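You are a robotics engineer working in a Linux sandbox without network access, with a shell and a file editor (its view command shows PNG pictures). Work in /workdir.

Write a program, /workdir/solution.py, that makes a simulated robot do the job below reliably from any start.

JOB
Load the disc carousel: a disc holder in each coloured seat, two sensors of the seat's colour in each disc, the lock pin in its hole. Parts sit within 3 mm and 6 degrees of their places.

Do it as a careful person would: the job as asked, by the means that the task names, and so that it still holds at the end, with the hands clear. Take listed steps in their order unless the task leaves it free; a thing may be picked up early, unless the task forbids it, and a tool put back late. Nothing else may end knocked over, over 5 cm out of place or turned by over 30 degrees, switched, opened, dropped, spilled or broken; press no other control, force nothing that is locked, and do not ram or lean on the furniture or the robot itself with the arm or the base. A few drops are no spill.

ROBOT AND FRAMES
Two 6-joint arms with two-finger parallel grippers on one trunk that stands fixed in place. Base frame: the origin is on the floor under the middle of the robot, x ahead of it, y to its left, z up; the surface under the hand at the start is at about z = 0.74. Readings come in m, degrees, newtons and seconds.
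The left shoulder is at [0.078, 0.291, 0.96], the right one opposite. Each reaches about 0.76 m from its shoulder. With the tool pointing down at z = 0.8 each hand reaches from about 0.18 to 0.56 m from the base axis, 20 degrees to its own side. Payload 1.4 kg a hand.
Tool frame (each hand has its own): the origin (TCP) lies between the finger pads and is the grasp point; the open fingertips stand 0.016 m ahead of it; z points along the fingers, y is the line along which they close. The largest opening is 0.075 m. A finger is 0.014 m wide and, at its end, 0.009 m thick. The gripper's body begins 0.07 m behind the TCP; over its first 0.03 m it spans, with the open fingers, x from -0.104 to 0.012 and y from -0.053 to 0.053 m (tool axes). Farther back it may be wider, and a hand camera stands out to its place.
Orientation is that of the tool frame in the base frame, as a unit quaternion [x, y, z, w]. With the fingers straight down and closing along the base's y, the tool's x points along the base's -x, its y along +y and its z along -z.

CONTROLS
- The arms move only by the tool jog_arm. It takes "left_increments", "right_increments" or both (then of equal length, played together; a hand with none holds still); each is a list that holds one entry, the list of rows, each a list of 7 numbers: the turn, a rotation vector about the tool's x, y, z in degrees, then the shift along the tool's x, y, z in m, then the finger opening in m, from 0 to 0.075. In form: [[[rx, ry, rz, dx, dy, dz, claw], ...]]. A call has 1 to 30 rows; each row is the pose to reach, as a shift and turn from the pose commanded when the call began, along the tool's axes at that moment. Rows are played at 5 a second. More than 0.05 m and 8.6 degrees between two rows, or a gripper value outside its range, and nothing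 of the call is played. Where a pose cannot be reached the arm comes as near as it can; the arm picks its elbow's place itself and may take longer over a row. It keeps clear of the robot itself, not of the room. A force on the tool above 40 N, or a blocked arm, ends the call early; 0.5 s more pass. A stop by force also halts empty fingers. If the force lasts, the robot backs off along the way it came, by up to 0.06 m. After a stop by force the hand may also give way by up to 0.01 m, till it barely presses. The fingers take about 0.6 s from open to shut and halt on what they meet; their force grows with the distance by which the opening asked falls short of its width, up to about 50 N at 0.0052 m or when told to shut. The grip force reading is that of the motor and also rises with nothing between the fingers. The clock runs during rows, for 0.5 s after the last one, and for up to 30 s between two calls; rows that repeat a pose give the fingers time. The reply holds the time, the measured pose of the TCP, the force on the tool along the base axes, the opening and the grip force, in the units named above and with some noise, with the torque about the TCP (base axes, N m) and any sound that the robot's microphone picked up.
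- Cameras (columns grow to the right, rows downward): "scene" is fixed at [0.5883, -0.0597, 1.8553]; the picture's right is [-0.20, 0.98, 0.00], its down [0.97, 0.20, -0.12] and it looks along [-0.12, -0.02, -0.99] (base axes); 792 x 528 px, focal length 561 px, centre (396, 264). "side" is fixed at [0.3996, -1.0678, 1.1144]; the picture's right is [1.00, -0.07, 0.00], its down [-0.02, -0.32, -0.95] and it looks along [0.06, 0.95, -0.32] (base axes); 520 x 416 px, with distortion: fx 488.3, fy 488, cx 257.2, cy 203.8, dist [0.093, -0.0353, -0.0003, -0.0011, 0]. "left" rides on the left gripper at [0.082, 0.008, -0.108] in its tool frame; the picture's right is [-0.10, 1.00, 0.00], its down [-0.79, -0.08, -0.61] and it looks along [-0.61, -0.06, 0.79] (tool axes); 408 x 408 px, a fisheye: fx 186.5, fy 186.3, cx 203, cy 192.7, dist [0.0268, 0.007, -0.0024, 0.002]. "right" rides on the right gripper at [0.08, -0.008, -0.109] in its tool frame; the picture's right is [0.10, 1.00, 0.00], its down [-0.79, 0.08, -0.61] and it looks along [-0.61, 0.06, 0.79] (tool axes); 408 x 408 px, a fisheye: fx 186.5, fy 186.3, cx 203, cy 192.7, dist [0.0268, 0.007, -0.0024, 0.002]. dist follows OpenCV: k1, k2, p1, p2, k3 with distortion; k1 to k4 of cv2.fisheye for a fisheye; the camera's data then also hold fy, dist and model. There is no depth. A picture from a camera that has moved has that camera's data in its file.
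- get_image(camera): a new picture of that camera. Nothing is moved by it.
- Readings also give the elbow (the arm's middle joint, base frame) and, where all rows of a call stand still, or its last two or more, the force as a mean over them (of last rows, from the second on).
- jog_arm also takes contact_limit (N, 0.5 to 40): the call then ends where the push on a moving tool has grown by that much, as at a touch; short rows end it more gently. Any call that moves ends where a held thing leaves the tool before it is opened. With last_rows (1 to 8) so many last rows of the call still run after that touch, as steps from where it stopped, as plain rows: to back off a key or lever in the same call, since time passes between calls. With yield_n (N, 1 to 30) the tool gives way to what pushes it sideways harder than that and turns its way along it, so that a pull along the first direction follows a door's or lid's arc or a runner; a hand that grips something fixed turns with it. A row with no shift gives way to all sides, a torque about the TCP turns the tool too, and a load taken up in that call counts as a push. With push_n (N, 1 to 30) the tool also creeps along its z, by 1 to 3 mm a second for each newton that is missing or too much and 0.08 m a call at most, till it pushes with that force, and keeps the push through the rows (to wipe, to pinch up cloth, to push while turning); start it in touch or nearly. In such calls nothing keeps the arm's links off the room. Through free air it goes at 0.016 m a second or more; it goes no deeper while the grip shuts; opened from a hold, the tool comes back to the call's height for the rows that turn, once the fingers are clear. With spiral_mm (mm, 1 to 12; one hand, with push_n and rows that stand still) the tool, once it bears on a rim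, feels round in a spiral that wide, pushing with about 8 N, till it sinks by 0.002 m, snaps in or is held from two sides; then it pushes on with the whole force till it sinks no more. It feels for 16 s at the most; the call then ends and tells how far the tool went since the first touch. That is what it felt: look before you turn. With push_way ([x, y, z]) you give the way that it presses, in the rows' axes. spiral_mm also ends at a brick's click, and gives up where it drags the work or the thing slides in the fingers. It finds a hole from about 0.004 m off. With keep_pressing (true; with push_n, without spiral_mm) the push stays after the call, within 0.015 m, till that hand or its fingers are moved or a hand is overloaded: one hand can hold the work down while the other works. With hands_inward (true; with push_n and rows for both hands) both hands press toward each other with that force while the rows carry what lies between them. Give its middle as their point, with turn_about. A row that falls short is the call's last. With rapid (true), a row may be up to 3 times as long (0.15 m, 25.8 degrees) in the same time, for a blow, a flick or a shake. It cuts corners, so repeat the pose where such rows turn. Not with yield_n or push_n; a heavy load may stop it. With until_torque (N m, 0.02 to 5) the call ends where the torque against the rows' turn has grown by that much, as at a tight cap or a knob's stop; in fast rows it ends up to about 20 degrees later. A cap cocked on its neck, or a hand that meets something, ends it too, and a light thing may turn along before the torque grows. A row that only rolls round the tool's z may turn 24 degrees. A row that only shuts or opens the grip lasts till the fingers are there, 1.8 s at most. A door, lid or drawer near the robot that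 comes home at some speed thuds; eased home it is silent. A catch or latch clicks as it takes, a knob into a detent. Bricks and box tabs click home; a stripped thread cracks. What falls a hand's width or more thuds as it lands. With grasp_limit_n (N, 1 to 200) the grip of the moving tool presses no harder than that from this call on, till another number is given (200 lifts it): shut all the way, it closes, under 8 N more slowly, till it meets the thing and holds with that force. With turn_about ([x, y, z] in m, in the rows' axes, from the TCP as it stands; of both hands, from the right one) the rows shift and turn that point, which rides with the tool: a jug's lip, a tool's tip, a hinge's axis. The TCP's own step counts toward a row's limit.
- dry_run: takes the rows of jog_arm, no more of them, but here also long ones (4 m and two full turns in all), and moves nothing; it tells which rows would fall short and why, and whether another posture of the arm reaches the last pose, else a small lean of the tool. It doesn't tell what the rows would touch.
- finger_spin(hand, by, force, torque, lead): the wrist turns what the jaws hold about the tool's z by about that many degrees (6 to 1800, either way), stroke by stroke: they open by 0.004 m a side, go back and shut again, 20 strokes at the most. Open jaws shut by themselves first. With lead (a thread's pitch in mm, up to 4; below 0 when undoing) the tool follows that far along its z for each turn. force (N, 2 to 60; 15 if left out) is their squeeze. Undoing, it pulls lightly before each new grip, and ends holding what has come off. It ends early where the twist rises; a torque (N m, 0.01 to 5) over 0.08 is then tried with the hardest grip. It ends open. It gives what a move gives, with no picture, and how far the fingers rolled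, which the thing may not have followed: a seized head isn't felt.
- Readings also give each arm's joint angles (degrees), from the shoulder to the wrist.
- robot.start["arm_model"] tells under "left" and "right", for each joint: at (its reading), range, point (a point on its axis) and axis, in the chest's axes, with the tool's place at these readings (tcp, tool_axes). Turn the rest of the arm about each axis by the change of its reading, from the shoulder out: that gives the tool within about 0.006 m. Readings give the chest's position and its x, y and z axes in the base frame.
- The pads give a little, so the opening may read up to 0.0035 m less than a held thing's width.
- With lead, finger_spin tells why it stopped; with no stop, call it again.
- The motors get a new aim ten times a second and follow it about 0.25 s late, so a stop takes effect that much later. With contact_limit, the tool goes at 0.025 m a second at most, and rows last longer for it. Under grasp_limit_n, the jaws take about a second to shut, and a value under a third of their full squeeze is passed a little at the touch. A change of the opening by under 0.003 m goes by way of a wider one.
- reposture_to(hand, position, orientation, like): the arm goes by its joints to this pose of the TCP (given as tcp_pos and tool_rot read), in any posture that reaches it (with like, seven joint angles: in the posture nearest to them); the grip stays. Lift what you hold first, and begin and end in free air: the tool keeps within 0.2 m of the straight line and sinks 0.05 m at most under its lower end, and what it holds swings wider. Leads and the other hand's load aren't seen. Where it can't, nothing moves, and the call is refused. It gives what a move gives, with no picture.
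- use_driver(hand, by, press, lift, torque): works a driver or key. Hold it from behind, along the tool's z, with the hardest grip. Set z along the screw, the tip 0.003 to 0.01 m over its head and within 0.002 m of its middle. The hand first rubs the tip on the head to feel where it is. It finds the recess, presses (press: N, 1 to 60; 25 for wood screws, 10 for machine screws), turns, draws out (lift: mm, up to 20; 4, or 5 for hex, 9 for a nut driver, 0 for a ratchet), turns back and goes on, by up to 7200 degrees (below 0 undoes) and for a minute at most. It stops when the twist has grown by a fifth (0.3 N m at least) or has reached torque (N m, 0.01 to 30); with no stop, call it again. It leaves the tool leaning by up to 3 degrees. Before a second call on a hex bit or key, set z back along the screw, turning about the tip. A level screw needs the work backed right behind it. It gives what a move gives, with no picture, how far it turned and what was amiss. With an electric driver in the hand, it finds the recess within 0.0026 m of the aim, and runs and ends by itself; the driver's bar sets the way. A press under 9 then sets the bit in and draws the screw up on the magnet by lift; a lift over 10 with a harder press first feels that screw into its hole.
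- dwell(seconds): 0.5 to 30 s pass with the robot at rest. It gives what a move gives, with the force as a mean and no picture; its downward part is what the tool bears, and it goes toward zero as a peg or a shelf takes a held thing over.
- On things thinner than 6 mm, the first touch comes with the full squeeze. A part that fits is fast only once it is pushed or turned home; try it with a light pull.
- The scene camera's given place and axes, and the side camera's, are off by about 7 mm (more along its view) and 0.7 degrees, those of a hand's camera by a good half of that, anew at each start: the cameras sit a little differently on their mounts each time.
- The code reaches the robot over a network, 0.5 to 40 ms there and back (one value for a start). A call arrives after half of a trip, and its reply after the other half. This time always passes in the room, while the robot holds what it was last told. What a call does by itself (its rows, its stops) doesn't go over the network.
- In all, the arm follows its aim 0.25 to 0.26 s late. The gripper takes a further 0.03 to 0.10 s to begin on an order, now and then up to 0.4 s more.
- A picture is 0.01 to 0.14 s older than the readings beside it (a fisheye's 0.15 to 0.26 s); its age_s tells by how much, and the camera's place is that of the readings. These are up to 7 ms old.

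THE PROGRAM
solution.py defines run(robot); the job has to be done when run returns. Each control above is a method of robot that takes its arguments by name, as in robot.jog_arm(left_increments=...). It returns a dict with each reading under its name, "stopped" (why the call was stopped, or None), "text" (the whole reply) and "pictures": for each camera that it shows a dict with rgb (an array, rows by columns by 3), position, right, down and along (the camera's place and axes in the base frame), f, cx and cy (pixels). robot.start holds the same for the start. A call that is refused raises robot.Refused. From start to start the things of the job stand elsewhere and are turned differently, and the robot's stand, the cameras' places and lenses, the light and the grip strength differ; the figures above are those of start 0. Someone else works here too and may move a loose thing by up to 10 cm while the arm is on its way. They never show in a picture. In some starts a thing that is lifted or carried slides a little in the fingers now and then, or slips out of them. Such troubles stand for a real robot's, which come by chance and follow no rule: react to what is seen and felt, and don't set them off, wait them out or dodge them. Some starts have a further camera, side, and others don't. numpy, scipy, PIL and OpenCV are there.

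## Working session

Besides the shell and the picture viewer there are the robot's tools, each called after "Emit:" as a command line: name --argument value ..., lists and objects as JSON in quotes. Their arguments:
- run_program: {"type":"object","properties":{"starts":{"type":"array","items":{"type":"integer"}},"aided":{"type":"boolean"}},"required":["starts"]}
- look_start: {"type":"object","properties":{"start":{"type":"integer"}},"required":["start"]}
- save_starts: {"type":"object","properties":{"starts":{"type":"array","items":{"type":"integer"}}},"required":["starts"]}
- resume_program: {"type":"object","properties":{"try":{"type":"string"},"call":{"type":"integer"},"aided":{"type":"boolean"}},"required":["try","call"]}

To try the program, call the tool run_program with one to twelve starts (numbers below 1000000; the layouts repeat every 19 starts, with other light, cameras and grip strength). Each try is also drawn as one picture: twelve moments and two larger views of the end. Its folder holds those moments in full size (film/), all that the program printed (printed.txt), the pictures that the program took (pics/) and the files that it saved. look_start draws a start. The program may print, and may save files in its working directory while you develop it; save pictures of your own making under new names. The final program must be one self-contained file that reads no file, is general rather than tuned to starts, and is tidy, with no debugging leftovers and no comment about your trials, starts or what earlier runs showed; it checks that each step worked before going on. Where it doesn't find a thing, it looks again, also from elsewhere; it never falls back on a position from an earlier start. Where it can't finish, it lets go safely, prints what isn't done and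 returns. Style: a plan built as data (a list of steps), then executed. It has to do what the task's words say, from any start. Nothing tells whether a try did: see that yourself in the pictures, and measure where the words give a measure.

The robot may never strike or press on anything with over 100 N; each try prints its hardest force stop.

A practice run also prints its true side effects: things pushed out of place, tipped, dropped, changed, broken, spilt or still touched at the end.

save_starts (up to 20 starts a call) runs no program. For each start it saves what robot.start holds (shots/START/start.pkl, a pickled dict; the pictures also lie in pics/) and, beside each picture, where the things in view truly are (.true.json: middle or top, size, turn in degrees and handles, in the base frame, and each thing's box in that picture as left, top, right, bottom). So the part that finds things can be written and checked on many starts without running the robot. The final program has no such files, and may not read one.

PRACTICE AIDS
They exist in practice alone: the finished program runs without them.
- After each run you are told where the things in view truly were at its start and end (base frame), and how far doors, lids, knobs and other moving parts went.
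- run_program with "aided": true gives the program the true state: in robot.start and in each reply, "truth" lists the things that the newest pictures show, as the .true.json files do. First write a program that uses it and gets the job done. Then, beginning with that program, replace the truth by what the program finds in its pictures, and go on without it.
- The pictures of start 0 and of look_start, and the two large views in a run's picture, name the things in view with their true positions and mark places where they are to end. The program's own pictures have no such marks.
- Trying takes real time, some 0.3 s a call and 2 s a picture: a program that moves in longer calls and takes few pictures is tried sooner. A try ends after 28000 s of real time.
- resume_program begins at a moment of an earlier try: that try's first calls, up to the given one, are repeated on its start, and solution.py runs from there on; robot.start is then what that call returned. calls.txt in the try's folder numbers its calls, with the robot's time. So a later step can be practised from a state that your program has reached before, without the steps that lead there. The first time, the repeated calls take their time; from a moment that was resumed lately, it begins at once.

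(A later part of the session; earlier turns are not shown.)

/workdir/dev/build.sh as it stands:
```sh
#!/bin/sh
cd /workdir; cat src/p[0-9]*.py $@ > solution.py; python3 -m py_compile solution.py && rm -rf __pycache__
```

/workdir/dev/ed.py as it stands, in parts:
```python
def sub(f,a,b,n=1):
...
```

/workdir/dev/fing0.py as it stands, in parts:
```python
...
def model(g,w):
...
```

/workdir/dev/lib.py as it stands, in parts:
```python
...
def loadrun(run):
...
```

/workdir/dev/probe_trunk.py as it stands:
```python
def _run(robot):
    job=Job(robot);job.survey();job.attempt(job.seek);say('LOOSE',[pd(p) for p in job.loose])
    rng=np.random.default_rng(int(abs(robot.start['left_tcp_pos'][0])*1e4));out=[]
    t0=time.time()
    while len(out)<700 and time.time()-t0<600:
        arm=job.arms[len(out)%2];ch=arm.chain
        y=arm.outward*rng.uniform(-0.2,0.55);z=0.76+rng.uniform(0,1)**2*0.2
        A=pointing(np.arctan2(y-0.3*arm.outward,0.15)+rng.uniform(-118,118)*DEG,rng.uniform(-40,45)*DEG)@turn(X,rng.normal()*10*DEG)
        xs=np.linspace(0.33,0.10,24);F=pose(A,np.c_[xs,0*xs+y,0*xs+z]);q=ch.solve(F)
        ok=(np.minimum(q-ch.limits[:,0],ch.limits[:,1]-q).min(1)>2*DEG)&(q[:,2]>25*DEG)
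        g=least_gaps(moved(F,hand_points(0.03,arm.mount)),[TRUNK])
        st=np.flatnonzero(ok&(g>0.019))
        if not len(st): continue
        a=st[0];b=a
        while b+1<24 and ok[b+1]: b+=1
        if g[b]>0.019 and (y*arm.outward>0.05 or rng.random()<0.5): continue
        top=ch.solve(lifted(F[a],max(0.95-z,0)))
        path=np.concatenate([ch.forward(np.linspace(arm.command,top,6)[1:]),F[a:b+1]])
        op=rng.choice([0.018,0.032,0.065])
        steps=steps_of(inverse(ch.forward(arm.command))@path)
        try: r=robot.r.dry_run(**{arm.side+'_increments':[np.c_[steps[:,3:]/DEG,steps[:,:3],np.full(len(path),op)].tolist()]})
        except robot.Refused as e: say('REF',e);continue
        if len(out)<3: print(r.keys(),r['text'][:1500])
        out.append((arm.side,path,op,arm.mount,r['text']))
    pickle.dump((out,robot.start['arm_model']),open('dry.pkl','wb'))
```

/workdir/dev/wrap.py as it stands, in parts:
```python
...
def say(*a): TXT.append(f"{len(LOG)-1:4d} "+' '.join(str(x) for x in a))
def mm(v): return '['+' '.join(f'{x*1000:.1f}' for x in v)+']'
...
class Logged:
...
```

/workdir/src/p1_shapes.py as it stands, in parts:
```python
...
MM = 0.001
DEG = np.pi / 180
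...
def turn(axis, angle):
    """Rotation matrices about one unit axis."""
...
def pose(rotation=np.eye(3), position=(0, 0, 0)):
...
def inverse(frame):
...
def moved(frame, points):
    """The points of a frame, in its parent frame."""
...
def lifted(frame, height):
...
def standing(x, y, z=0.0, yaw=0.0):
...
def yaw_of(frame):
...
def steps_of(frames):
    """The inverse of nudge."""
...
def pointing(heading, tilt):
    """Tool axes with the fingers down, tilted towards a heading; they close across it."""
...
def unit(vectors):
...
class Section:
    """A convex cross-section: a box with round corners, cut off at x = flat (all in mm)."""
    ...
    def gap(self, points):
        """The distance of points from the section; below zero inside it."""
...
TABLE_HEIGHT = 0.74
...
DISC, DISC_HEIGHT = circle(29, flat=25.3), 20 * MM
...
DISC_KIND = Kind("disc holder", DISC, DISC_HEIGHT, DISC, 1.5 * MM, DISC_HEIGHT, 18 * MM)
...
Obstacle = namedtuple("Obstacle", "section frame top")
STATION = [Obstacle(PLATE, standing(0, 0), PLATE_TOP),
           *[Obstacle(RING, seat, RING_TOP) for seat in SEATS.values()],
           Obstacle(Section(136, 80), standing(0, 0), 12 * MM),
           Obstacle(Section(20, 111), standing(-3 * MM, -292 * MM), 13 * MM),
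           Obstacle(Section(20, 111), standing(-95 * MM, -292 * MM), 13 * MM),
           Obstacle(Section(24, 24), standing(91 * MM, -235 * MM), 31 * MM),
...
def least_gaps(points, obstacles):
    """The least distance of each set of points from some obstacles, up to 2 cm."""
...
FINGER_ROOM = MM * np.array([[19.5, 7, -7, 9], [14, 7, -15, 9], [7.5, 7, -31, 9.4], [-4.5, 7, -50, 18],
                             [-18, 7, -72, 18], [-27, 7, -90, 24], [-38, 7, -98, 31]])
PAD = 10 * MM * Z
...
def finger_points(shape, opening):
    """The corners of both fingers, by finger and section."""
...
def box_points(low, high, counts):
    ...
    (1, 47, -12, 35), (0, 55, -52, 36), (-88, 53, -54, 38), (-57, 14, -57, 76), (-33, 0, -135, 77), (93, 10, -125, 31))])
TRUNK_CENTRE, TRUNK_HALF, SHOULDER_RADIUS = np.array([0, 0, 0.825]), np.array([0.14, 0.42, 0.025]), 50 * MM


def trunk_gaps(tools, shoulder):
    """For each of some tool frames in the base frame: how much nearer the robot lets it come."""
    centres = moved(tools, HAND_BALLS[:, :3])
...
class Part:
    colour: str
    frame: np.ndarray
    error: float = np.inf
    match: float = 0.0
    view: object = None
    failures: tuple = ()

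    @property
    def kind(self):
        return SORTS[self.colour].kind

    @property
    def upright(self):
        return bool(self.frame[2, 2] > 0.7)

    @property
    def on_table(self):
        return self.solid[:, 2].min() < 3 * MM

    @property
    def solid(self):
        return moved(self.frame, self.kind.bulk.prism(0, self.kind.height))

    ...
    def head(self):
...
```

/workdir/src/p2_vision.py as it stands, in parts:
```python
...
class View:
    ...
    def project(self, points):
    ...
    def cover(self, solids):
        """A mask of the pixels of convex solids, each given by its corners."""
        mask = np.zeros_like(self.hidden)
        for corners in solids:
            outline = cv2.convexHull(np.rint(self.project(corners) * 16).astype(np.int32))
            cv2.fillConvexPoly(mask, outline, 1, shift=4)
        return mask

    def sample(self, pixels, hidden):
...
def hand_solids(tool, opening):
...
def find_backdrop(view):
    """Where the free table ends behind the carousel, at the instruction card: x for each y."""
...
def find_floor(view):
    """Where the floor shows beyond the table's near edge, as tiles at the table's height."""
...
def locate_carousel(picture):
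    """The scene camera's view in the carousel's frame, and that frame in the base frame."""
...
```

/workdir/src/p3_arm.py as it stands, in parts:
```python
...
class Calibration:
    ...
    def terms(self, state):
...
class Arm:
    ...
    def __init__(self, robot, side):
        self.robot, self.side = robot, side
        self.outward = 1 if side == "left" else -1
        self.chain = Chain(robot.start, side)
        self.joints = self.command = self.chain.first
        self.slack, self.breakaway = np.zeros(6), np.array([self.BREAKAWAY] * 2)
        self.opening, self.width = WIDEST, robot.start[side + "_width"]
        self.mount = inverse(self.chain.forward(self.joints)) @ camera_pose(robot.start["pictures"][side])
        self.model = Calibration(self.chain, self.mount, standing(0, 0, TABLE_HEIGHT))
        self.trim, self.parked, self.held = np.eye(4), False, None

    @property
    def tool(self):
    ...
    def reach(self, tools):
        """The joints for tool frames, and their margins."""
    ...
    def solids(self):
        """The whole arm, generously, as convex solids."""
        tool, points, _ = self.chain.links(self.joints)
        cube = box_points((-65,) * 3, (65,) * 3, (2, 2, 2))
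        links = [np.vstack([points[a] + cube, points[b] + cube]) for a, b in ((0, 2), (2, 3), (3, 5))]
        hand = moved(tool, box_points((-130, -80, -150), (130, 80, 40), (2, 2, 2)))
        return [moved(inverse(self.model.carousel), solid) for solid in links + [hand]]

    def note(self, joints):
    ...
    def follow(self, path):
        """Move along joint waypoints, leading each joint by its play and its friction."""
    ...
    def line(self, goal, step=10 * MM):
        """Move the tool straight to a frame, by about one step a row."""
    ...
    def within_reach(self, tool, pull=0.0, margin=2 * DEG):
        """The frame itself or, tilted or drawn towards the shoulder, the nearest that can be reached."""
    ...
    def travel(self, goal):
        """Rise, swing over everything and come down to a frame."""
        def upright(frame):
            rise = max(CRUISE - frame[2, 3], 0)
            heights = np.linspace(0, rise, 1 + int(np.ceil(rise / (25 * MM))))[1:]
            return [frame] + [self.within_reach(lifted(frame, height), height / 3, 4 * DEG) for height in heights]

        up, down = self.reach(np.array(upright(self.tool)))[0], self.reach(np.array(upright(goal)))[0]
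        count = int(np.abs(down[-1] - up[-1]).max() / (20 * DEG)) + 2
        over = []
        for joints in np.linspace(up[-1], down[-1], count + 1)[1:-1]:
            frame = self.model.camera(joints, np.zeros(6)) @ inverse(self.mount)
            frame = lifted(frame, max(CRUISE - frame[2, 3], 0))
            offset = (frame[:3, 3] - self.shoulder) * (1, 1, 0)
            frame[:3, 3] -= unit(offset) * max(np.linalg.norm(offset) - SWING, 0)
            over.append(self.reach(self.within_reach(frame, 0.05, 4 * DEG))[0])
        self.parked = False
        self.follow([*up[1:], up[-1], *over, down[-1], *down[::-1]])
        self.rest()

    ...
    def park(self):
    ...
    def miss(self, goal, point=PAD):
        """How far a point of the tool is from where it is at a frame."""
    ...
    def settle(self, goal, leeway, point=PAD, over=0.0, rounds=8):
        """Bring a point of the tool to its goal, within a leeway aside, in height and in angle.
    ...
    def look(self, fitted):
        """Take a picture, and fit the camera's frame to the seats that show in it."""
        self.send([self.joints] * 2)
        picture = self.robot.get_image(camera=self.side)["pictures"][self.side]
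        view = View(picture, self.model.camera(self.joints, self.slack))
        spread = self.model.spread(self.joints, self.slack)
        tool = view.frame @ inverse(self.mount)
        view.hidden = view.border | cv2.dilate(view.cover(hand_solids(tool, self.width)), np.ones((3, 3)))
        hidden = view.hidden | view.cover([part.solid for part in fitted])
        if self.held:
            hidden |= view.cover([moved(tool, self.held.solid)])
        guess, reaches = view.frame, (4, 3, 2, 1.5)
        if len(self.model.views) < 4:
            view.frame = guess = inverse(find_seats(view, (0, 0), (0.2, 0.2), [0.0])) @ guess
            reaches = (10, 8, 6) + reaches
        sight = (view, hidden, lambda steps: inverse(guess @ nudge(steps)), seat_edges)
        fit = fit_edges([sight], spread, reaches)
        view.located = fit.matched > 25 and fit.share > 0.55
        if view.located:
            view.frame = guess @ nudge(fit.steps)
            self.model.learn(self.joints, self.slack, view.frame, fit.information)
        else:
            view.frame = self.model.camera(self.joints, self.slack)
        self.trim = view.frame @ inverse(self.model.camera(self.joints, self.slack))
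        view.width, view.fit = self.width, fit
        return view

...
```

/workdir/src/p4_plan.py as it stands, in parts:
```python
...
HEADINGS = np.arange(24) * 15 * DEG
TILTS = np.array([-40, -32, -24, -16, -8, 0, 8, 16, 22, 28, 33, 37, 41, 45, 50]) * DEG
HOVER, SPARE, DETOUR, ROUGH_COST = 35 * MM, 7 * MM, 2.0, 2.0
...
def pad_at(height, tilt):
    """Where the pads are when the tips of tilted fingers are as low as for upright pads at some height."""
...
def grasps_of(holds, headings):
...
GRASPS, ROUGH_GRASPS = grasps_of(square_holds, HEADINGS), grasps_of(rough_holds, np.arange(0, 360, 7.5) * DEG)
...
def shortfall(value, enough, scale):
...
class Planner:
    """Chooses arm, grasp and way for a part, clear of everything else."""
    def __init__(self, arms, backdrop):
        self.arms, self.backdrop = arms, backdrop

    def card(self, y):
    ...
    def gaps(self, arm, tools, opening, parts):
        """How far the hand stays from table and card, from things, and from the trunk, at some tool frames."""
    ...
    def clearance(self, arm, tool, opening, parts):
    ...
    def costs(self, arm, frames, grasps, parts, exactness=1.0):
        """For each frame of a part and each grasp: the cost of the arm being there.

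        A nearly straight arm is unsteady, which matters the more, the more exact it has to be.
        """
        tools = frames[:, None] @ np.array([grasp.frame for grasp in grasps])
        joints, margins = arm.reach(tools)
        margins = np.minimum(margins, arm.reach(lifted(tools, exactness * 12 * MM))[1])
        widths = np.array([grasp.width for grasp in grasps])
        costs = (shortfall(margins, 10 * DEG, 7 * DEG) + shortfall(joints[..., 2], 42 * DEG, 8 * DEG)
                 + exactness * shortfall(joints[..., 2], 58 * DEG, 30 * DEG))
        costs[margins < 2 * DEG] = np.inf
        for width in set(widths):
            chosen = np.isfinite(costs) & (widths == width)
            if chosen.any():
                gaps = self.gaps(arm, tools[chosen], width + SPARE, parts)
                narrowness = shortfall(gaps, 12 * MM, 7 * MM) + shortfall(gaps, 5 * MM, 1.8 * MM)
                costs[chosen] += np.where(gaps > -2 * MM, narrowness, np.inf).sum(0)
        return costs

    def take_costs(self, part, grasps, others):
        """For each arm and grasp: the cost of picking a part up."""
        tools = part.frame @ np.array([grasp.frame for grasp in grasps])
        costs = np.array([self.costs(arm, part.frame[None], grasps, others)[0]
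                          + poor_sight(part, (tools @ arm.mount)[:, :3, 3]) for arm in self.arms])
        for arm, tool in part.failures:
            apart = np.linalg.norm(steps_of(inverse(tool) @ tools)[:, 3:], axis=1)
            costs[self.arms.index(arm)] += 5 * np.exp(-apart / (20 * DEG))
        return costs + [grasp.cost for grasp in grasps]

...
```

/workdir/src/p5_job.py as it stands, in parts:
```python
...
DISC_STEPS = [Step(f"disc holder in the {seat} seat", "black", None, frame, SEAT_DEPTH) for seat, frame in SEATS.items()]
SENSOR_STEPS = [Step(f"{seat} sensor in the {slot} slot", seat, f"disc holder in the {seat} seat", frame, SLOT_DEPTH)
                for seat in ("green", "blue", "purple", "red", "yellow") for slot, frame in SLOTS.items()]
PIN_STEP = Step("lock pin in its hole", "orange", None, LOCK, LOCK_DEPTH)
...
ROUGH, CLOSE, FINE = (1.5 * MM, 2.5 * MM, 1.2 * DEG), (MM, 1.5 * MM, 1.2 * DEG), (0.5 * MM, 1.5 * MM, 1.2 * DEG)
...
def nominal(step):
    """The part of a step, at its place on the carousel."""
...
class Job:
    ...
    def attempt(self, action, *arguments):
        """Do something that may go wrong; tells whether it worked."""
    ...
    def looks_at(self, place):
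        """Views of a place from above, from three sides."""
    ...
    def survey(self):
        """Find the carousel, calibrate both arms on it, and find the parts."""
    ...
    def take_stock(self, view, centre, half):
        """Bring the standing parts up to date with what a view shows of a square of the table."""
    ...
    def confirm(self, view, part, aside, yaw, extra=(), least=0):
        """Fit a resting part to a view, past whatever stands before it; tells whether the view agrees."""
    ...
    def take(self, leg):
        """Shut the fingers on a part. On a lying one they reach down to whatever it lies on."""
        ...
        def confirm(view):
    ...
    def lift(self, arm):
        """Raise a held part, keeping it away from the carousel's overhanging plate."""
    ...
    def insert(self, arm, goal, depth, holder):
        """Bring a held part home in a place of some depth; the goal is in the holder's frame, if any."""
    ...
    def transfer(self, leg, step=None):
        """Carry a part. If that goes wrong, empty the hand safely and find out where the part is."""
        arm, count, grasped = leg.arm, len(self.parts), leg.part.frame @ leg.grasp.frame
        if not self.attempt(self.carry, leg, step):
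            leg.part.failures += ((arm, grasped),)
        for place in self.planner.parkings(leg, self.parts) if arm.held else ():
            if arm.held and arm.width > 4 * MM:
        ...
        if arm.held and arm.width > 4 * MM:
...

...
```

View /workdir/tmp/a.png

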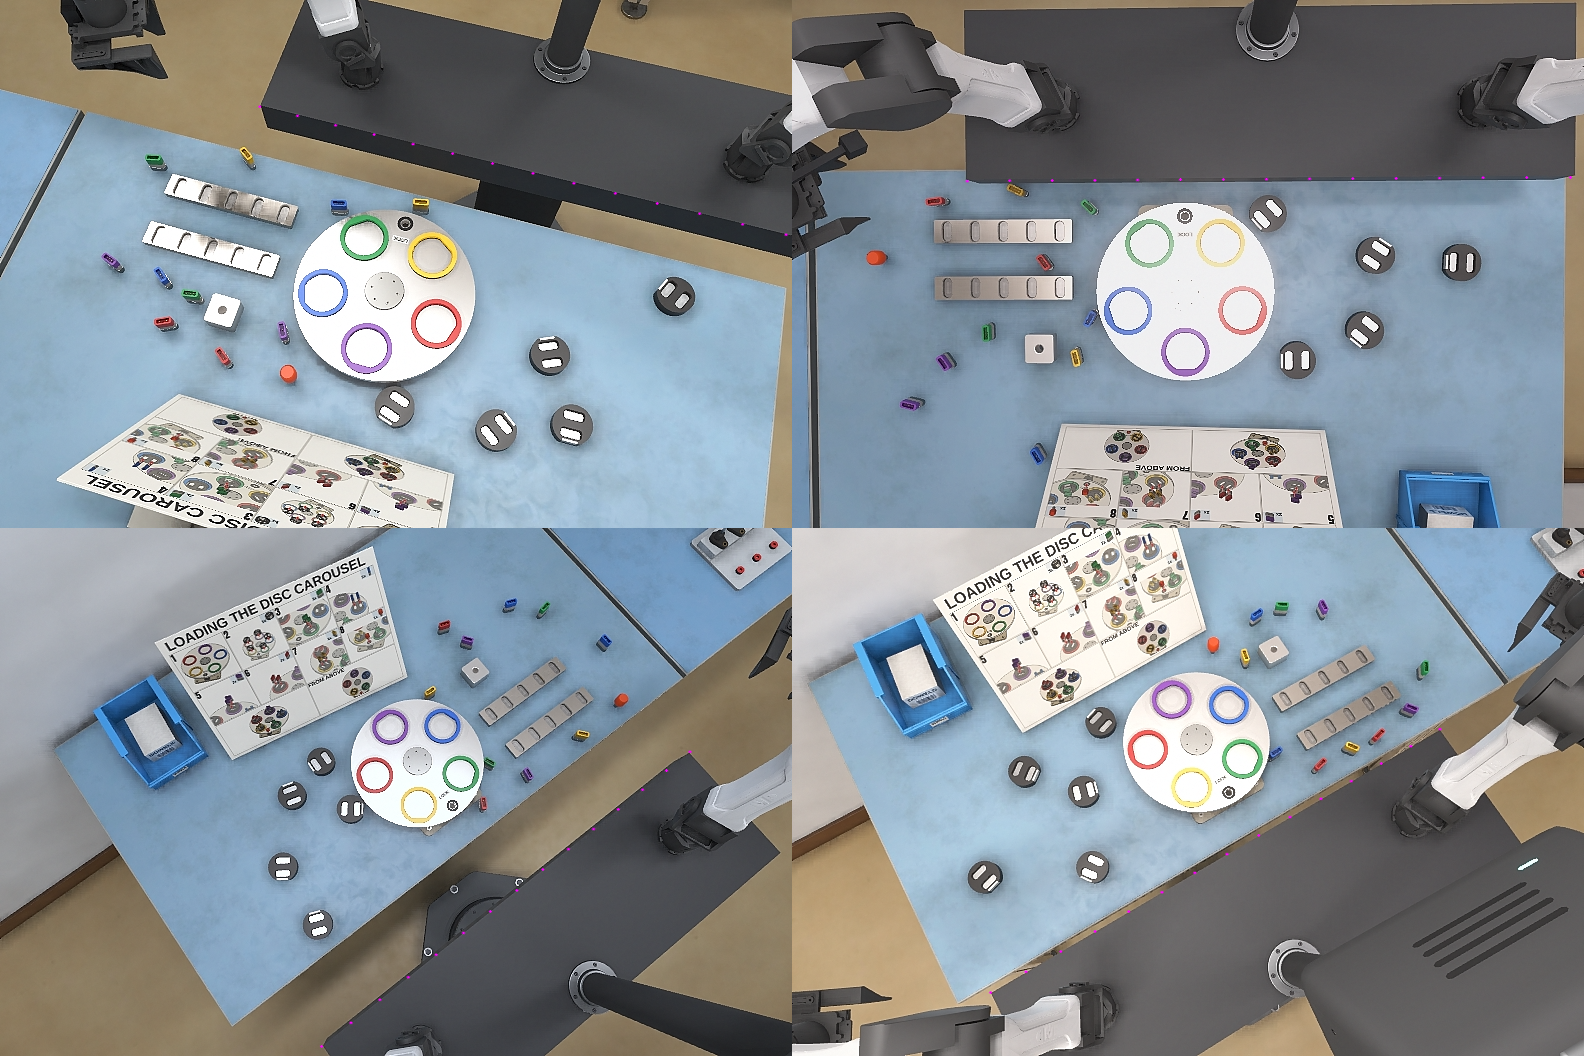

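```bash
cd /workdir; export OMP_NUM_THREADS=1 OPENBLAS_NUM_THREADS=1; cp -r src tmp/src_029; cat dev/ed.py; cat > tmp/e1.py <<'E'
import sys; sys.path.insert(0,'dev')
from ed import *
sub('p1','''TRUNK_CENTRE, TRUNK_HALF, SHOULDER_RADIUS = np.array([0, 0, 0.825]), np.array([0.14, 0.42, 0.025]), 50 * MM
''','''TRUNK_CENTRE, TRUNK_HALF, SHOULDER_RADIUS = np.array([0, 0, 0.825]), np.array([0.14, 0.42, 0.025]), 50 * MM
# That plate as the cameras see it, and its front in tiles, with a margin.
TRUNK, TRUNK_TOP = Section(163, 437), 0.859
TRUNK_TILES = [box_points((x - 40, y, 859), (x, y + 25, 859), (2, 2, 1)) for x in (92, 132, 172) for y in range(-450, 450, 25)]
''')
sub('p1','''    failures: tuple = ()
''','')
sub('p2','''        for corners in solids:
            outline = cv2.convexHull(np.rint(self.project(corners) * 16).astype(np.int32))
            cv2.fillConvexPoly(mask, outline, 1, shift=4)
''','''        for corners in solids:
            if ((corners - self.frame[:3, 3]) @ self.frame[:3, 2]).max() > 0:
                outline = cv2.convexHull(np.rint(self.project(corners) * 16).astype(np.int32))
                cv2.fillConvexPoly(mask, outline, 1, shift=4)
''')
sub('p3','''        self.trim, self.parked, self.held = np.eye(4), False, None
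''','''        self.trim, self.bound_for, self.parked, self.held = np.eye(4), np.eye(4), False, None
''')
sub('p3','''    @property
    def shoulder(self):
        return moved(inverse(self.model.carousel), self.chain.points[:1])[0]
''','''    @property
    def base(self):
        return inverse(self.model.carousel) @ pose(position=self.model.terms(self.model.state)[0][:3])

    @property
    def shoulder(self):
        return moved(self.base, self.chain.points[:1])[0]
''')
sub('p3','''        return [moved(inverse(self.model.carousel), solid) for solid in links + [hand]]''','''        return [moved(self.base, solid) for solid in links + [hand]]''')
sub('p3','''        self.parked = False
        self.follow([*up''','''        self.parked, self.bound_for = False, goal
        self.follow([*up''')
sub('p3','''        view.hidden = view.border | cv2.dilate(view.cover(hand_solids(tool, self.width)), np.ones((3, 3)))
''','''        view.hidden = view.border | cv2.dilate(view.cover(hand_solids(tool, self.width)), np.ones((3, 3)))
        view.hidden |= view.cover(moved(self.base, np.array(TRUNK_TILES)))
''')
sub('p4','''        self.arms, self.backdrop = arms, backdrop
''','''        self.arms, self.backdrop, self.failures = arms, backdrop, []
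''')
sub('p4','''        costs[margins < 2 * DEG] = np.inf
        for width''','''        costs[margins < 2 * DEG] = np.inf
        for failed in [tool for other, tool in self.failures if other is arm]:
            near = np.linalg.norm((tools - failed)[..., :2, 3], axis=-1) < 30 * MM
            costs += 5 * near * np.exp(-np.linalg.norm((tools - failed)[..., :3, :3], axis=(-2, -1)) / 0.5)
        sight, trunk = np.linspace(arm.mount[:3, 3], PAD, 14)[:9], Obstacle(TRUNK, arm.base, TRUNK_TOP - TABLE_HEIGHT)
        for width''')
sub('p4','''                costs[chosen] += np.where(gaps > -2 * MM, narrowness, np.inf).sum(0)
''','''                blindness = shortfall(least_gaps(moved(tools[chosen], sight), [trunk]), 14 * MM, 7 * MM)
                costs[chosen] += np.where(gaps > -2 * MM, narrowness, np.inf).sum(0) + np.minimum(blindness, 10)
''')
sub('p4','''        for arm, tool in part.failures:
            apart = np.linalg.norm(steps_of(inverse(tool) @ tools)[:, 3:], axis=1)
            costs[self.arms.index(arm)] += 5 * np.exp(-apart / (20 * DEG))
''','')
sub('p5','''        arm, count, grasped = leg.arm, len(self.parts), leg.part.frame @ leg.grasp.frame
        if not self.attempt(self.carry, leg, step):
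            leg.part.failures += ((arm, grasped),)
''','''        arm, count = leg.arm, len(self.parts)
        if not self.attempt(self.carry, leg, step) and arm.width > 4 * MM:
            self.planner.failures.append((arm, arm.bound_for))
''')
E
python3 tmp/e1.py; cat dev/t2.py dev/lay.py
```

```text
def sub(f,a,b,n=1):
    f='/workdir/'+(f if '/' in f else [x for x in __import__('glob').glob('src/'+f+'*.py',root_dir='/workdir')][0])
    s=open(f).read();assert s.count(a)>=1,('missing',a);assert n!=1 or s.count(a)==1,('many',a);open(f,'w').write(s.replace(a,b))
def between(f,a,b,new):
    f='/workdir/'+(f if '/' in f else [x for x in __import__('glob').glob('src/'+f+'*.py',root_dir='/workdir')][0])
    s=open(f).read();i=s.index(a);j=s.index(b,i) if b else len(s);open(f,'w').write(s[:i]+new+s[j:])
from lay import *
steps=[('black',SEATS[c],c) for c in SEATS]+[(c,SEATS[c]@SLOTS[k],k) for c in ('green','blue','purple','red','yellow') for k in SLOTS]+[('orange',LOCK,'')]
FULL=[Part(c,g) for c,g,_ in steps[:-1]]
def desc(l,room,P):
    others=[p for p in P if p is not l.part];T=l.part.frame@skewed(l.grasp,l.skew).frame;G=l.goal@l.grasp.frame
    pad=moved(l.grasp.frame,PAD[None])[0]*1000
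    return f"{l.arm.side[0]}{'' if l.grasp.square else ' ROUGH'} t{np.degrees(np.arcsin(-l.grasp.frame[2,0])):.0f} w{l.grasp.width*1000:.0f} sk{(steps_of(l.skew.turn)[4:]/DEG).round() if l.skew.cost else 0} pad{pad[1]:.0f},{pad[2]:.0f} gap {(room.gaps(l.arm,T[None],l.grasp.width+SPARE,others)[:,0]*1000).round().astype(int).tolist()}/{room.clearance(l.arm,G,l.grasp.width+SPARE,others)*1000:.0f} elb {l.arm.reach(T)[0][2]/DEG:.0f}/{l.arm.reach(G)[0][2]/DEG:.0f} c{l.cost:.1f}"+('' if l.last else f" ->{l.goal[:2,3].round(2)}")
def simulate(C,arms,room,P,show=8):
    done=[];bad=0
    for p in P:
        if p.kind is DISC_KIND: continue
        o=[q for q in P if q is not p]
        now,then=room.takes(p,o)[1].min(),room.takes(p,o+FULL)[1].min()
        if then>now+3:
            goal=[g for c,g,_ in steps if c==p.colour][0]
            L=[l for l in room.legs(p,goal,P,-99,FULL) if not l.last]
            if L: l=min(L,key=lambda l:l.cost);print('   early',p.colour,(C@p.frame)[:2,3].round(2),round(now,1),round(then,1),desc(l,room,P));p.frame=l.goal
    for col,goal,nm in steps:
        for n in range(3):
            L=[l for p in P if p.colour==col and p not in done for l in room.legs(p,goal,P,DETOUR*(1+n))]
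            if not L:
                p=[p for p in P if p.colour==col and p not in done][0];bad+=1
                print('   IMPOSSIBLE',col,nm,(C@p.frame)[:2,3].round(3),p.frame[:2,3].round(3),round(yaw_of(p.frame)/DEG),'take',room.takes(p,[q for q in P if q is not p])[1].min());p.frame=goal;done.append(p);break
            l=min(L,key=lambda l:l.cost)
            if l.cost>show or not l.last: print('  ',col,nm,(C@l.part.frame)[:2,3].round(2),desc(l,room,P))
            l.part.frame=l.goal
            if l.last: done.append(l.part);break
    return bad
if __name__=='__main__':
  for s in map(int,sys.argv[1:]):
    t=time.time();C,arms,room,P=layout(s);print('==',s,C[:2,3]);simulate(C,arms,room,P);print('  t',round(time.time()-t,1),flush=True)
from lib import *
import types
CC=pickle.load(open('tmp/car2.pkl','rb'))
def layout(s):
    st=pickle.load(open(f'shots/{s}/start.pkl','rb'))
    C,(by,bx)=CC[s];C=standing(np.round((C[0,3]-0.03)/0.05)*0.05+0.03,np.round((C[1,3]-0.03)/0.05)*0.05+0.03,0.74)
    bx=np.where(bx<0.155,0.5,bx)
    robot=types.SimpleNamespace(start=st)
    arms=[Arm(robot,sd) for sd in ('left','right')]
    for a in arms: a.model.carousel=C
    room=Planner(arms,(by,bx))
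    P=truth(s)
    for p in P:
        p.frame=inverse(C)@p.frame@standing(0,0,0,-90*DEG if p.colour=='black' else 90*DEG)
        if p.colour=='black': p.frame=p.frame@standing(0.002,0)
    return C,arms,room,P
```

```bash
cd /workdir; export OMP_NUM_THREADS=1 OPENBLAS_NUM_THREADS=1; (python3 dev/t2.py 4 6 8 18 > tmp/o1.txt &  python3 dev/t2.py 16 7 15 > tmp/o2.txt; wait); cat tmp/o1.txt tmp/o2.txt; grep -n -E "ROUGH" runs/029_start35/log.txt | head -3; awk '$1>=195 && $1<=232' runs/029_start35/log.txt | cut -c1-170
```

```text
== 4 [ 0.38 -0.17]
   early yellow [ 0.22 -0.16] 15.9 20.6 r ROUGH t-0 w25 sk0 pad1,33 gap [30, 2, 22]/20 elb 141/100 c-83.1 ->[-0.12  0.16]
   blue outer [ 0.25 -0.28] r t-8 w11 sk0 pad0,27 gap [22, 7, 22]/12 elb 147/96 c3.5 ->[-0.12  0.24]
  t 10.6
== 6 [ 0.38 -0.07]
   black blue [0.51 0.07] l t8 w58 sk0 pad0,19 gap [9, 20, 282]/14 elb 48/133 c6.1 ->[-0.12  0.18]
   blue outer [ 0.29 -0.19] l ROUGH t22 w21 sk0 pad4,35 gap [30, 6, 32]/13 elb 42/134 c10.2 ->[-0.12  0.15]
   red outer [ 0.23 -0.25] r t-8 w25 sk0 pad0,33 gap [29, 10, 5]/20 elb 138/58 c5.0 ->[-0.03  0.2 ]
  t 13.1
== 8 [ 0.38 -0.07]
   early red [ 0.2  -0.11] 12.4 17.5 l ROUGH t8 w24 sk0 pad0,34 gap [30, 9, 10]/14 elb 85/134 c-86.6 ->[-0.12  0.2 ]
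   green outer [ 0.22 -0.3 ] r t-16 w25 sk0 pad0,34 gap [29, 13, 9]/18 elb 134/49 c4.8 ->[-0.09  0.26]
   purple outer [ 0.43 -0.22] r t-8 w25 sk0 pad0,33 gap [29, 5, 178]/13 elb 112/108 c5.2 ->[ 0.06 -0.3 ]
   yellow outer [ 0.52 -0.01] r ROUGH t16 w19 sk0 pad0,35 gap [30, 6, 228]/19 elb 39/95 c8.2 ->[-0.12  0.15]
   orange  [ 0.22 -0.24] r t-8 w22 sk0 pad0,40 gap [36, 20, 14]/15 elb 141/60 c3.3 ->[-0.12  0.2 ]
  t 20.1
== 18 [ 0.38 -0.12]
   black blue [0.22 0.03] l t-16 w58 sk0 pad0,20 gap [15, 20, 13]/15 elb 126/114 c6.1 ->[-0.12  0.18]
   blue outer [ 0.44 -0.27] r t-16 w11 sk0 pad0,28 gap [23, 6, 227]/20 elb 64/59 c4.0 ->[-0.08  0.18]
   purple outer [ 0.33 -0.27] r t-24 w11 sk0 pad-7,28 gap [22, 5, 34]/12 elb 156/74 c7.1 ->[ 0.06 -0.3 ]
   red outer [ 0.28 -0.26] r t-8 w11 sk0 pad0,27 gap [22, 11, 12]/14 elb 153/75 c3.2 ->[-0.12  0.21]
   yellow outer [ 0.21 -0.24] r ROUGH t-16 w24 sk0 pad0,35 gap [30, 7, 7]/20 elb 142/59 c6.2 ->[-0.08  0.18]
  t 12.7
== 16 [ 0.33 -0.12]
   black blue [0.21 0.01] l ROUGH t-32 w58 sk0 pad14,23 gap [13, 4, 1]/13 elb 139/99 c20.3 ->[-0.08  0.2 ]
   green outer [ 0.2  -0.27] r ROUGH t-16 w25 sk0 pad1,35 gap [30, 8, 4]/20 elb 142/71 c10.7 ->[0.02 0.2 ]
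   blue outer [ 0.59 -0.35] r ROUGH t-16 w19 sk0 pad0,35 gap [14, 20, 312]/15 elb 58/69 c5.3 ->[-0.09  0.2 ]
   yellow outer [ 0.17 -0.38] r ROUGH t-32 w25 sk0 pad-2,35 gap [25, 6, 6]/20 elb 128/93 c10.4 ->[ 0.16 -0.3 ]
  t 24.3
== 7 [ 0.38 -0.17]
   black blue [0.55 0.16] l t-0 w54 sk0 pad0,18 gap [15, 20, 290]/15 elb 50/108 c5.8 ->[-0.12  0.18]
   green outer [ 0.22 -0.28] r ROUGH t-8 w25 sk0 pad-0,34 gap [30, 4, 10]/20 elb 146/87 c8.2 ->[-0.12  0.16]
   red outer [ 0.33 -0.32] r ROUGH t-8 w24 sk0 pad0,34 gap [30, 12, 73]/14 elb 135/91 c5.1 ->[-0.12  0.16]
   yellow outer [ 0.27 -0.28] r ROUGH t-0 w25 sk0 pad0,33 gap [30, 5, 5]/20 elb 152/99 c10.7 ->[-0.12  0.16]
  t 21.4
== 15 [ 0.38 -0.12]
   early yellow [ 0.23 -0.08] 19.4 inf r t37 w11 sk[-12.   0.] pad-7,35 gap [26, 2, 3]/20 elb 109/111 c-79.6 ->[-0.12  0.24]
   blue outer [ 0.44 -0.25] r ROUGH t-0 w28 sk0 pad0,22 gap [19, 5, 217]/14 elb 96/67 c7.4 ->[-0.08  0.18]
   purple outer [ 0.6  -0.36] r t22 w11 sk0 pad0,28 gap [23, 20, 294]/20 elb 58/97 c3.7 ->[-0.08  0.18]
   red outer [ 0.32 -0.26] r ROUGH t-16 w28 sk0 pad0,24 gap [19, 4, 50]/13 elb 147/61 c6.9 ->[-0.12  0.16]
  t 20.9
143: 188  TAKE left bla[-120.5 130.1 10.8]-48/0.67 ROUGH tilt -40 w [57.0] pad [-4.3 14.4 23.3] skew [0. 0.] cost 60.7 last False
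236: 296  TAKE right gre[-132.1 -150.1 29.0]134/0.92 ROUGH tilt 0 w [28.0] pad [-4.3 -2.5 22.0] skew [0. 0.] cost 22.2 last False
256: 321  TAKE right gre[-131.3 -150.3 29.0]-45/0.82 ROUGH tilt -16 w [29.0] pad [0.0 0.0 23.6] skew [0. 0.] cost 21.2 last False
 196   look l True 189 0.99 tip moved [0.3 -0.3 0.6] q [35, 31, 136, 6, 48, 92]
 196     refit black 114/120 [-0.2 -0.2 0.0][0.0 0.0 0.5] at [-120.5 129.3 0.0] -47.8
 197   settle True 1 [1.7 -0.7 0.9] -> [-0.1 0.6 -0.2][0.8 0.4 -0.3]
 198   line z [30.9] miss [-0.6 0.9 -1.1] F [0.7, -0.4, 1.6]
 199   settle True 1 [-0.6 0.8 -1.1] -> [0.2 0.0 -0.5][0.0 0.1 0.3]
 201   look l True 142 0.99 tip moved [0.3 -0.1 0.4] q [35, 35, 137, 2, 48, 93]
 201     refit black 107/124 [-0.0 0.0 -0.0][0.0 0.0 -0.1] at [-120.5 129.3 0.0] -47.9
 202   grip [0.0 0.0] 40.3
 203   grip [64.0 64.4] 0.1
 203 TROUBLE the fingers missed the part
 207   look l True 110 1.02 tip moved [-0.1 0.4 -0.6] q [62, 19, 99, 57, 88, 1]
 211   look l True 100 0.95 tip moved [0.2 0.5 -0.0] q [69, 19, 99, 57, 87, 41]
 215   look l True 146 1.02 tip moved [0.5 -0.4 -0.2] q [54, 19, 100, 57, 88, -39]
 215  HUNT [-109.1 147.6 31.0] ['black'] found ['bla[-1.1 1.2 49.9]-22/0.84']
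 217  TAKE right bla[-1.1 1.2 49.9]-22/0.84  tilt 0 w [58.0] pad [0.0 0.0 22.6] skew [0. 0.] cost 9.6 last True
 222   look r True 265 1.0 tip moved [-0.7 -0.7 -0.4] q [44, 14, 117, 41, 91, -69]
 222     refit black 30/115 [1.4 -0.7 0.4][0.7 -1.5 -5.7] at [-0.2 3.0 39.6] -27.9
 222 TROUBLE the part isn't where it was
 226   look r True 287 1.0 tip moved [0.4 0.2 0.5] q [35, 21, 96, 60, 89, 0]
 230   look r True 233 1.01 tip moved [-0.0 -0.5 -0.4] q [28, 20, 98, 59, 90, -40]
```

```bash
cd /workdir; export OMP_NUM_THREADS=1 OPENBLAS_NUM_THREADS=1; cat dev/a1.py | head -5; cat > dev/replay.py <<'E'
from lib import *
import types
def state(run,idx,data=None):
    LOG,NOTES,V=data or loadrun(run);C=[d for k,i,s,d in NOTES if k=='take'][0]['carousel']
    robot=types.SimpleNamespace(start=LOG[0][2],Refused=KeyError);job=Job(robot)
    for a in job.arms:
        a.model.carousel=C;v=V[max(i for i in V if i<=idx and V[i].side==a.side)]
        a.model.state=v.note['state'];a.mount=v.note['mount'];a.joints=v.note['q']
    p=[dict(l[2]['pictures']['scene']) for l in LOG[1:] if l[0]=='get_image' and l[1]['camera']=='scene'][0]
    p['rgb']=cv2.imdecode(p['rgb'],1)
    view,_=locate_carousel(p);job.scene_frame=view.frame;job.planner=Planner(job.arms,find_backdrop(view));job.floor=find_floor(view)
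    d=[d for k,i,s,d in NOTES if k in('take','hunt') and i<=idx+1][-1]
    job.loose=[Part(c,f) for c,f in d['parts']];job.fitted={k:Part(*x) for k,x in d['fitted'].items()}
    return job,LOG,NOTES,V
E
cat > dev/t18.py <<'E'
from replay import *
job,LOG,NOTES,V=state('029_35',188)
P=job.planner
part=min(job.loose,key=lambda p:np.linalg.norm(p.head[:2]-(-.12,.13)))
def show(grasps,others,n=4):
    c=P.take_costs(part,grasps,others)
    for f in np.argsort(c.ravel())[:n]:
        a,k=np.unravel_index(f,c.shape);g=grasps[k];T=part.frame@g.frame;arm=job.arms[a]
        sight=np.linspace(arm.mount[:3, 3], PAD, 14)[:9]
        print(arm.side,round(c[a,k],1),'head',round(yaw_of(T@pose(turn(Z,np.pi)))/DEG),'tilt',round(np.arcsin(-T[2,0])/DEG),'w',g.width,'pad',(moved(g.frame,PAD[None])[0]*1000).round(),'gaps',(P.gaps(arm,T[None],g.width+SPARE,others)[:,0]*1000).round(),'sight',round(least_gaps(moved(T[None],sight),[Obstacle(TRUNK,arm.base,0.119)])[0]*1000),(arm.reach(T)[0]/DEG).round())
def web(kind,upright,heading,tilt):
    if kind is DISC_KIND and upright and abs(np.sin(heading))>0.999:
        return [(pad_at(23.5*MM,tilt)-8*MM*np.sin(tilt)*turn(Z,heading)[:,0],13.5*MM,3)]
    return []
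W=grasps_of(web,HEADINGS)[DISC_KIND,True]
for name,others in (('loaded',job.others(part)),('empty',[p for p in job.loose if p is not part])):
    print(name);show(GRASPS[DISC_KIND,True]+ROUGH_GRASPS[DISC_KIND,True],others);print(' web');show(W,others)
E
python3 dev/t18.py
```

```text
from lib import *
def truths(v,C):
    P=[tpart(t) for t in v.truth]
    for p in P:
        p.frame=inverse(C)@p.frame@standing(0,0,0,-90*DEG if p.colour=='black' else 90*DEG)
loaded
left 43.1 head 57 tilt -40 w 0.057 pad [-4. 14. 23.] gaps [-0.  1. -2.] sight 20 [ 35.  34. 137.   2.  48.  93.]
right inf head -55 tilt 50 w 0.058 pad [ 0.  0. 20.] gaps [ 14.  20. -49.] sight -57 [ 79.  56.  80.  80. 123. 145.]
right inf head -55 tilt 50 w 0.058 pad [ 8. -1. 20.] gaps [ 14.  10. -48.] sight -53 [ 79.  55.  82.  78. 123. 144.]
right inf head -55 tilt 50 w 0.058 pad [15. -2. 20.] gaps [ 14.   5. -47.] sight -49 [ 78.  54.  84.  77. 124. 144.]
 web
left 11.0 head 42 tilt -32 w 0.0135 pad [ 0.  4. 26.] gaps [15.  9.  1.] sight 20 [ 41.  35. 125.  20.  56.  82.]
left 12.0 head 42 tilt -40 w 0.0135 pad [ 0.  5. 26.] gaps [2. 7. 3.] sight 20 [ 38.  40. 123.  21.  48.  77.]
right 16.8 head 42 tilt -32 w 0.0135 pad [ 0.  4. 26.] gaps [15.  9. -0.] sight 20 [60. 70. 54. 84. 80. 13.]
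left 19.8 head 42 tilt -24 w 0.0135 pad [ 0.  3. 26.] gaps [20.  9. -1.] sight 19 [ 44.  31. 126.  20.  64.  86.]
empty
left 43.1 head 57 tilt -40 w 0.057 pad [-4. 14. 23.] gaps [-0.  1. -2.] sight 20 [ 35.  34. 137.   2.  48.  93.]
right inf head -55 tilt 50 w 0.058 pad [ 0.  0. 20.] gaps [ 14.  20. -49.] sight -57 [ 79.  56.  80.  80. 123. 145.]
right inf head -55 tilt 50 w 0.058 pad [ 8. -1. 20.] gaps [ 14.  10. -48.] sight -53 [ 79.  55.  82.  78. 123. 144.]
right inf head -55 tilt 50 w 0.058 pad [15. -2. 20.] gaps [ 14.   5. -47.] sight -49 [ 78.  54.  84.  77. 124. 144.]
 web
left 11.0 head 42 tilt -32 w 0.0135 pad [ 0.  4. 26.] gaps [15.  9.  1.] sight 20 [ 41.  35. 125.  20.  56.  82.]
left 12.0 head 42 tilt -40 w 0.0135 pad [ 0.  5. 26.] gaps [2. 7. 3.] sight 20 [ 38.  40. 123.  21.  48.  77.]
right 16.8 head 42 tilt -32 w 0.0135 pad [ 0.  4. 26.] gaps [15.  9. -0.] sight 20 [60. 70. 54. 84. 80. 13.]
left 19.8 head 42 tilt -24 w 0.0135 pad [ 0.  3. 26.] gaps [20.  9. -1.] sight 19 [ 44.  31. 126.  20.  64.  86.]
```

```bash
cd /workdir; export OMP_NUM_THREADS=1 OPENBLAS_NUM_THREADS=1; cat > dev/t19.py <<'E'
from replay import *
job,LOG,NOTES,V=state('029_35',188)
P=job.planner
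part=min(job.loose,key=lambda p:np.linalg.norm(p.head[:2]-(-.12,.13)))
others=job.others(part)
for arm in job.arms:
  for roll in (0,8,-8,14,-14):
    best=[]
    for h in np.arange(0,360,7.5):
        T=[];I=[]
        for t in TILTS:
            for along in (-10,0,10):
                for up in (0,3):
                    R=pointing(h*DEG,t)@turn(X,roll*DEG)
                    p=part.frame[:3,3]+pad_at((18+up-abs(roll)/4)*MM,t)+(along*MM-6*MM*np.sin(t))*turn(Z,h*DEG)[:,0]
                    T.append(pose(R,p-R@PAD));I.append((round(t/DEG),along,up))
        T=np.array(T);j,m=arm.reach(T);ok=m>2*DEG
        if not ok.any(): continue
        g=P.gaps(arm,T[ok],65*MM,others);k=g.min(0).argmax()
        best.append((round(g.min(0)[k]*1000),h,np.array(I)[ok][k].tolist(),(g[:,k]*1000).round().tolist()))
    print(arm.side,roll,sorted(best)[::-1][:3])
E
python3 dev/t19.py | sed 's/np.float64//g'
```

```text
left 0 [(-3, (60.0), [-40, 10, 0], [-3.0, 2.0, -3.0]), (-3, (52.5), [-40, 10, 0], [-3.0, -3.0, 3.0]), (-7, (45.0), [-32, 10, 3], [13.0, -7.0, 7.0])]
left 8 [(-3, (45.0), [-32, 10, 3], [4.0, -3.0, 3.0]), (-6, (52.5), [-32, 10, 3], [4.0, -1.0, -6.0]), (-6, (37.5), [-32, 10, 3], [4.0, -6.0, 12.0])]
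left -8 [(-3, (60.0), [-32, 10, 0], [1.0, -3.0, -2.0]), (-7, (67.5), [-32, 10, 0], [1.0, 2.0, -7.0]), (-7, (52.5), [-32, 10, 0], [1.0, -7.0, 4.0])]
left 14 [(-3, (45.0), [-32, 10, 3], [-3.0, -1.0, -3.0]), (-3, (37.5), [-32, 10, 3], [-3.0, -3.0, 7.0]), (-5, (7.5), [0, -10, 3], [4.0, -5.0, -0.0])]
left -14 [(-6, (67.5), [-32, 10, 3], [-3.0, -2.0, -6.0]), (-6, (60.0), [-32, 10, 3], [-3.0, -6.0, -0.0]), (-10, (75.0), [-32, 10, 0], [-6.0, 3.0, -10.0])]
right 0 [(-5, (52.5), [-24, 10, 0], [14.0, -5.0, -4.0]), (-7, (45.0), [-24, 10, 3], [17.0, -7.0, 2.0]), (-8, (30.0), [8, 10, 3], [18.0, -8.0, -8.0])]
right 8 [(-4, (45.0), [-24, 10, 3], [10.0, -4.0, -4.0]), (-6, (37.5), [-24, 10, 0], [7.0, -6.0, 5.0]), (-6, (0.0), [8, -10, 3], [10.0, -5.0, -6.0])]
right -8 [(-5, (60.0), [-24, 10, 0], [7.0, -4.0, -5.0]), (-8, (52.5), [-24, 10, 0], [7.0, -8.0, 0.0]), (-10, (45.0), [-32, 10, 3], [4.0, -10.0, 8.0])]
right 14 [(-4, (37.5), [-24, 10, 0], [2.0, -4.0, -1.0]), (-5, (7.5), [0, -10, 3], [4.0, -5.0, -2.0]), (-7, (30.0), [-24, 10, 0], [2.0, -7.0, 9.0])]
right -14 [(-6, (60.0), [-24, 10, 3], [5.0, -6.0, -3.0]), (-7, (67.5), [-24, 10, 0], [2.0, -5.0, -7.0]), (-10, (135.0), [41, -10, 3], [7.0, -7.0, -10.0])]
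```

```bash
cd /workdir; cat > dev/drops.py <<'E'


def truth_of(job,colour=None):
    t=[l[2]['truth'] for l in LOG if l[2].get('truth')][-1]
    return [(x['name'][:6],x['centre'],x['yaw'],x.get('tilt')) for x in t if colour is None or x['name'].startswith({'black':'disc','orange':'lock'}.get(colour,colour))]
def _run(robot):
    rng=np.random.default_rng(int(abs(robot.start['left_tcp_pos'][0])*1e4))
    job=Job(robot);job.survey()
    discs=sorted([p for p in job.loose if p.kind is DISC_KIND],key=lambda p:-job.planner.clearance(job.arms[0],pose(pointing(0,0),p.head+(0,0,0.02)),0.075,job.others(p))+abs(np.linalg.norm((p.head-job.arms[0].shoulder)[:2])-0.36))
    arm=job.arms[0]
    for part,tilt,press in zip(discs,(0,-24,20),(8,10,14)):
        try:
            b=np.arctan2(*(part.head-arm.shoulder)[1::-1]);R=pointing(b,tilt*DEG)
            pts=finger_points(FINGER_ROOM[:2],0).reshape(-1,3)@R.T;low=pts[pts[:,2]<pts[:,2].min()+1e-4].mean(0)
            T=pose(R,part.frame[:3,3]+DISC_HEIGHT*Z-low)
            d=max(turn(Z,HEADINGS)@X,key=lambda d:min(o.section.gap(moved(inverse(o.frame),(part.head+0.05*d)[None]))[0] for o in STATION+[p.obstacle for p in job.others(part)])-abs(d@unit(part.head-arm.shoulder))*0.03)
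            arm.opening=0;arm.travel(lifted(T,0.03));job.confirm(job.look(arm),part,2.5*MM,4*DEG)
            T=pose(R,part.frame[:3,3]+DISC_HEIGHT*Z-low)
            arm.line(lifted(T,5*MM));arm.settle(lifted(T,5*MM),ROUGH);t0=truth_of(job,'black')
            arm.line(lifted(T,-press*MM),4*MM)
            path=pose(position=np.linspace(0,0.05,11)[1:,None]*d)@lifted(T,-press*MM)
            r=arm.follow(arm.reach(path)[0]);m=arm.miss(T)
            arm.line(lifted(arm.tool,0.035));job.look(arm);t1=truth_of(job,'black')
            print('DRAG',tilt,press,'tool moved',mm(m),'F',r['left_contact_force'],[(mm(np.subtract(b[1],a[1])),b[2]-a[2]) for a in t0 for b in t1 if a[1]!=b[1] and np.linalg.norm(np.subtract(a[1],b[1]))<0.06 and b not in t0])
            job.take_stock(job.look(arm),part.head[:2],0.14)
        except Trouble as t: print('DRAG',t)
    for step in [*DISC_STEPS[:2],*SENSOR_STEPS,PIN_STEP,*DISC_STEPS[2:]]:
        parts=[p for p in job.loose if p.colour==step.colour and not getattr(p,'used',0)]
        legs=[l for p in parts for l in job.planner.legs(p,nominal(step).frame,job.parts)]
        if not legs: continue
        leg=min(legs,key=lambda l:l.cost);arm=leg.arm
        if leg.cost>12: continue
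        leg.part.used=1
        try:
            job.park(but=arm);job.take(leg);job.lift(arm)
            before=truth_of(job,step.colour)
            INJECT[:]=[arm,rng.uniform(0.1,1.0)]
            arm.travel(arm.within_reach(lifted(leg.goal,0.03)@inverse(arm.held.frame),10*MM))
        except (Trouble,robot.Refused) as t: say('TROUBLE',t)
        if not arm.held: continue
        arm.held=None;place=arm.tool[:3,3];n=len(job.loose);i=len(LOG)
        views=list(job.looks_at(place))
        new=[t for t in truth_of(job,step.colour) if t not in before]
        NOTES.append(('hunt',len(LOG),'',dict(first=i,place=place,colours=[step.colour],parts=[(p.colour,p.frame) for p in job.loose],fitted={},found=[])))
        c=arm.model.carousel[:3,3]
        print(step.colour[:3],'from',mm(place),[(mm(np.subtract(t[1],(c[0],c[1],.74))),t[3]) for t in new])
        for t in new: 
            job.loose.append(Part(step.colour,standing(t[1][0]-c[0],t[1][1]-c[1],t[1][2]-.74-0.01)));job.loose[-1].used=1
E
cat > dev/inject.py <<'E'


INJECT=[]
_get=Logged.__getattr__
def _inj(s,name):
    call=_get(s,name)
    if name!='jog_arm': return call
    def jog(**kw):
        (key,(rows,)),=kw.items()
        if not INJECT or not key.startswith(INJECT[0].side) or len(rows)<6: return call(**kw)
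        k=min(int(INJECT[1]*len(rows)),len(rows)-1);arm=INJECT[0];INJECT.clear()
        rows=[r if i<k else r[:6]+[min(arm.width+0.008,0.075)] for i,r in enumerate(rows[:k+3])]
        say('INJECT row',k);call(**{key:[rows]})
        return dict(call(**{key:[[[0]*7]*4]}),stopped='injected slip')
    return jog
Logged.__getattr__=_inj
E
sh dev/build.sh dev/wrap.py dev/inject.py dev/drops.py
```

```text
(no output)
```

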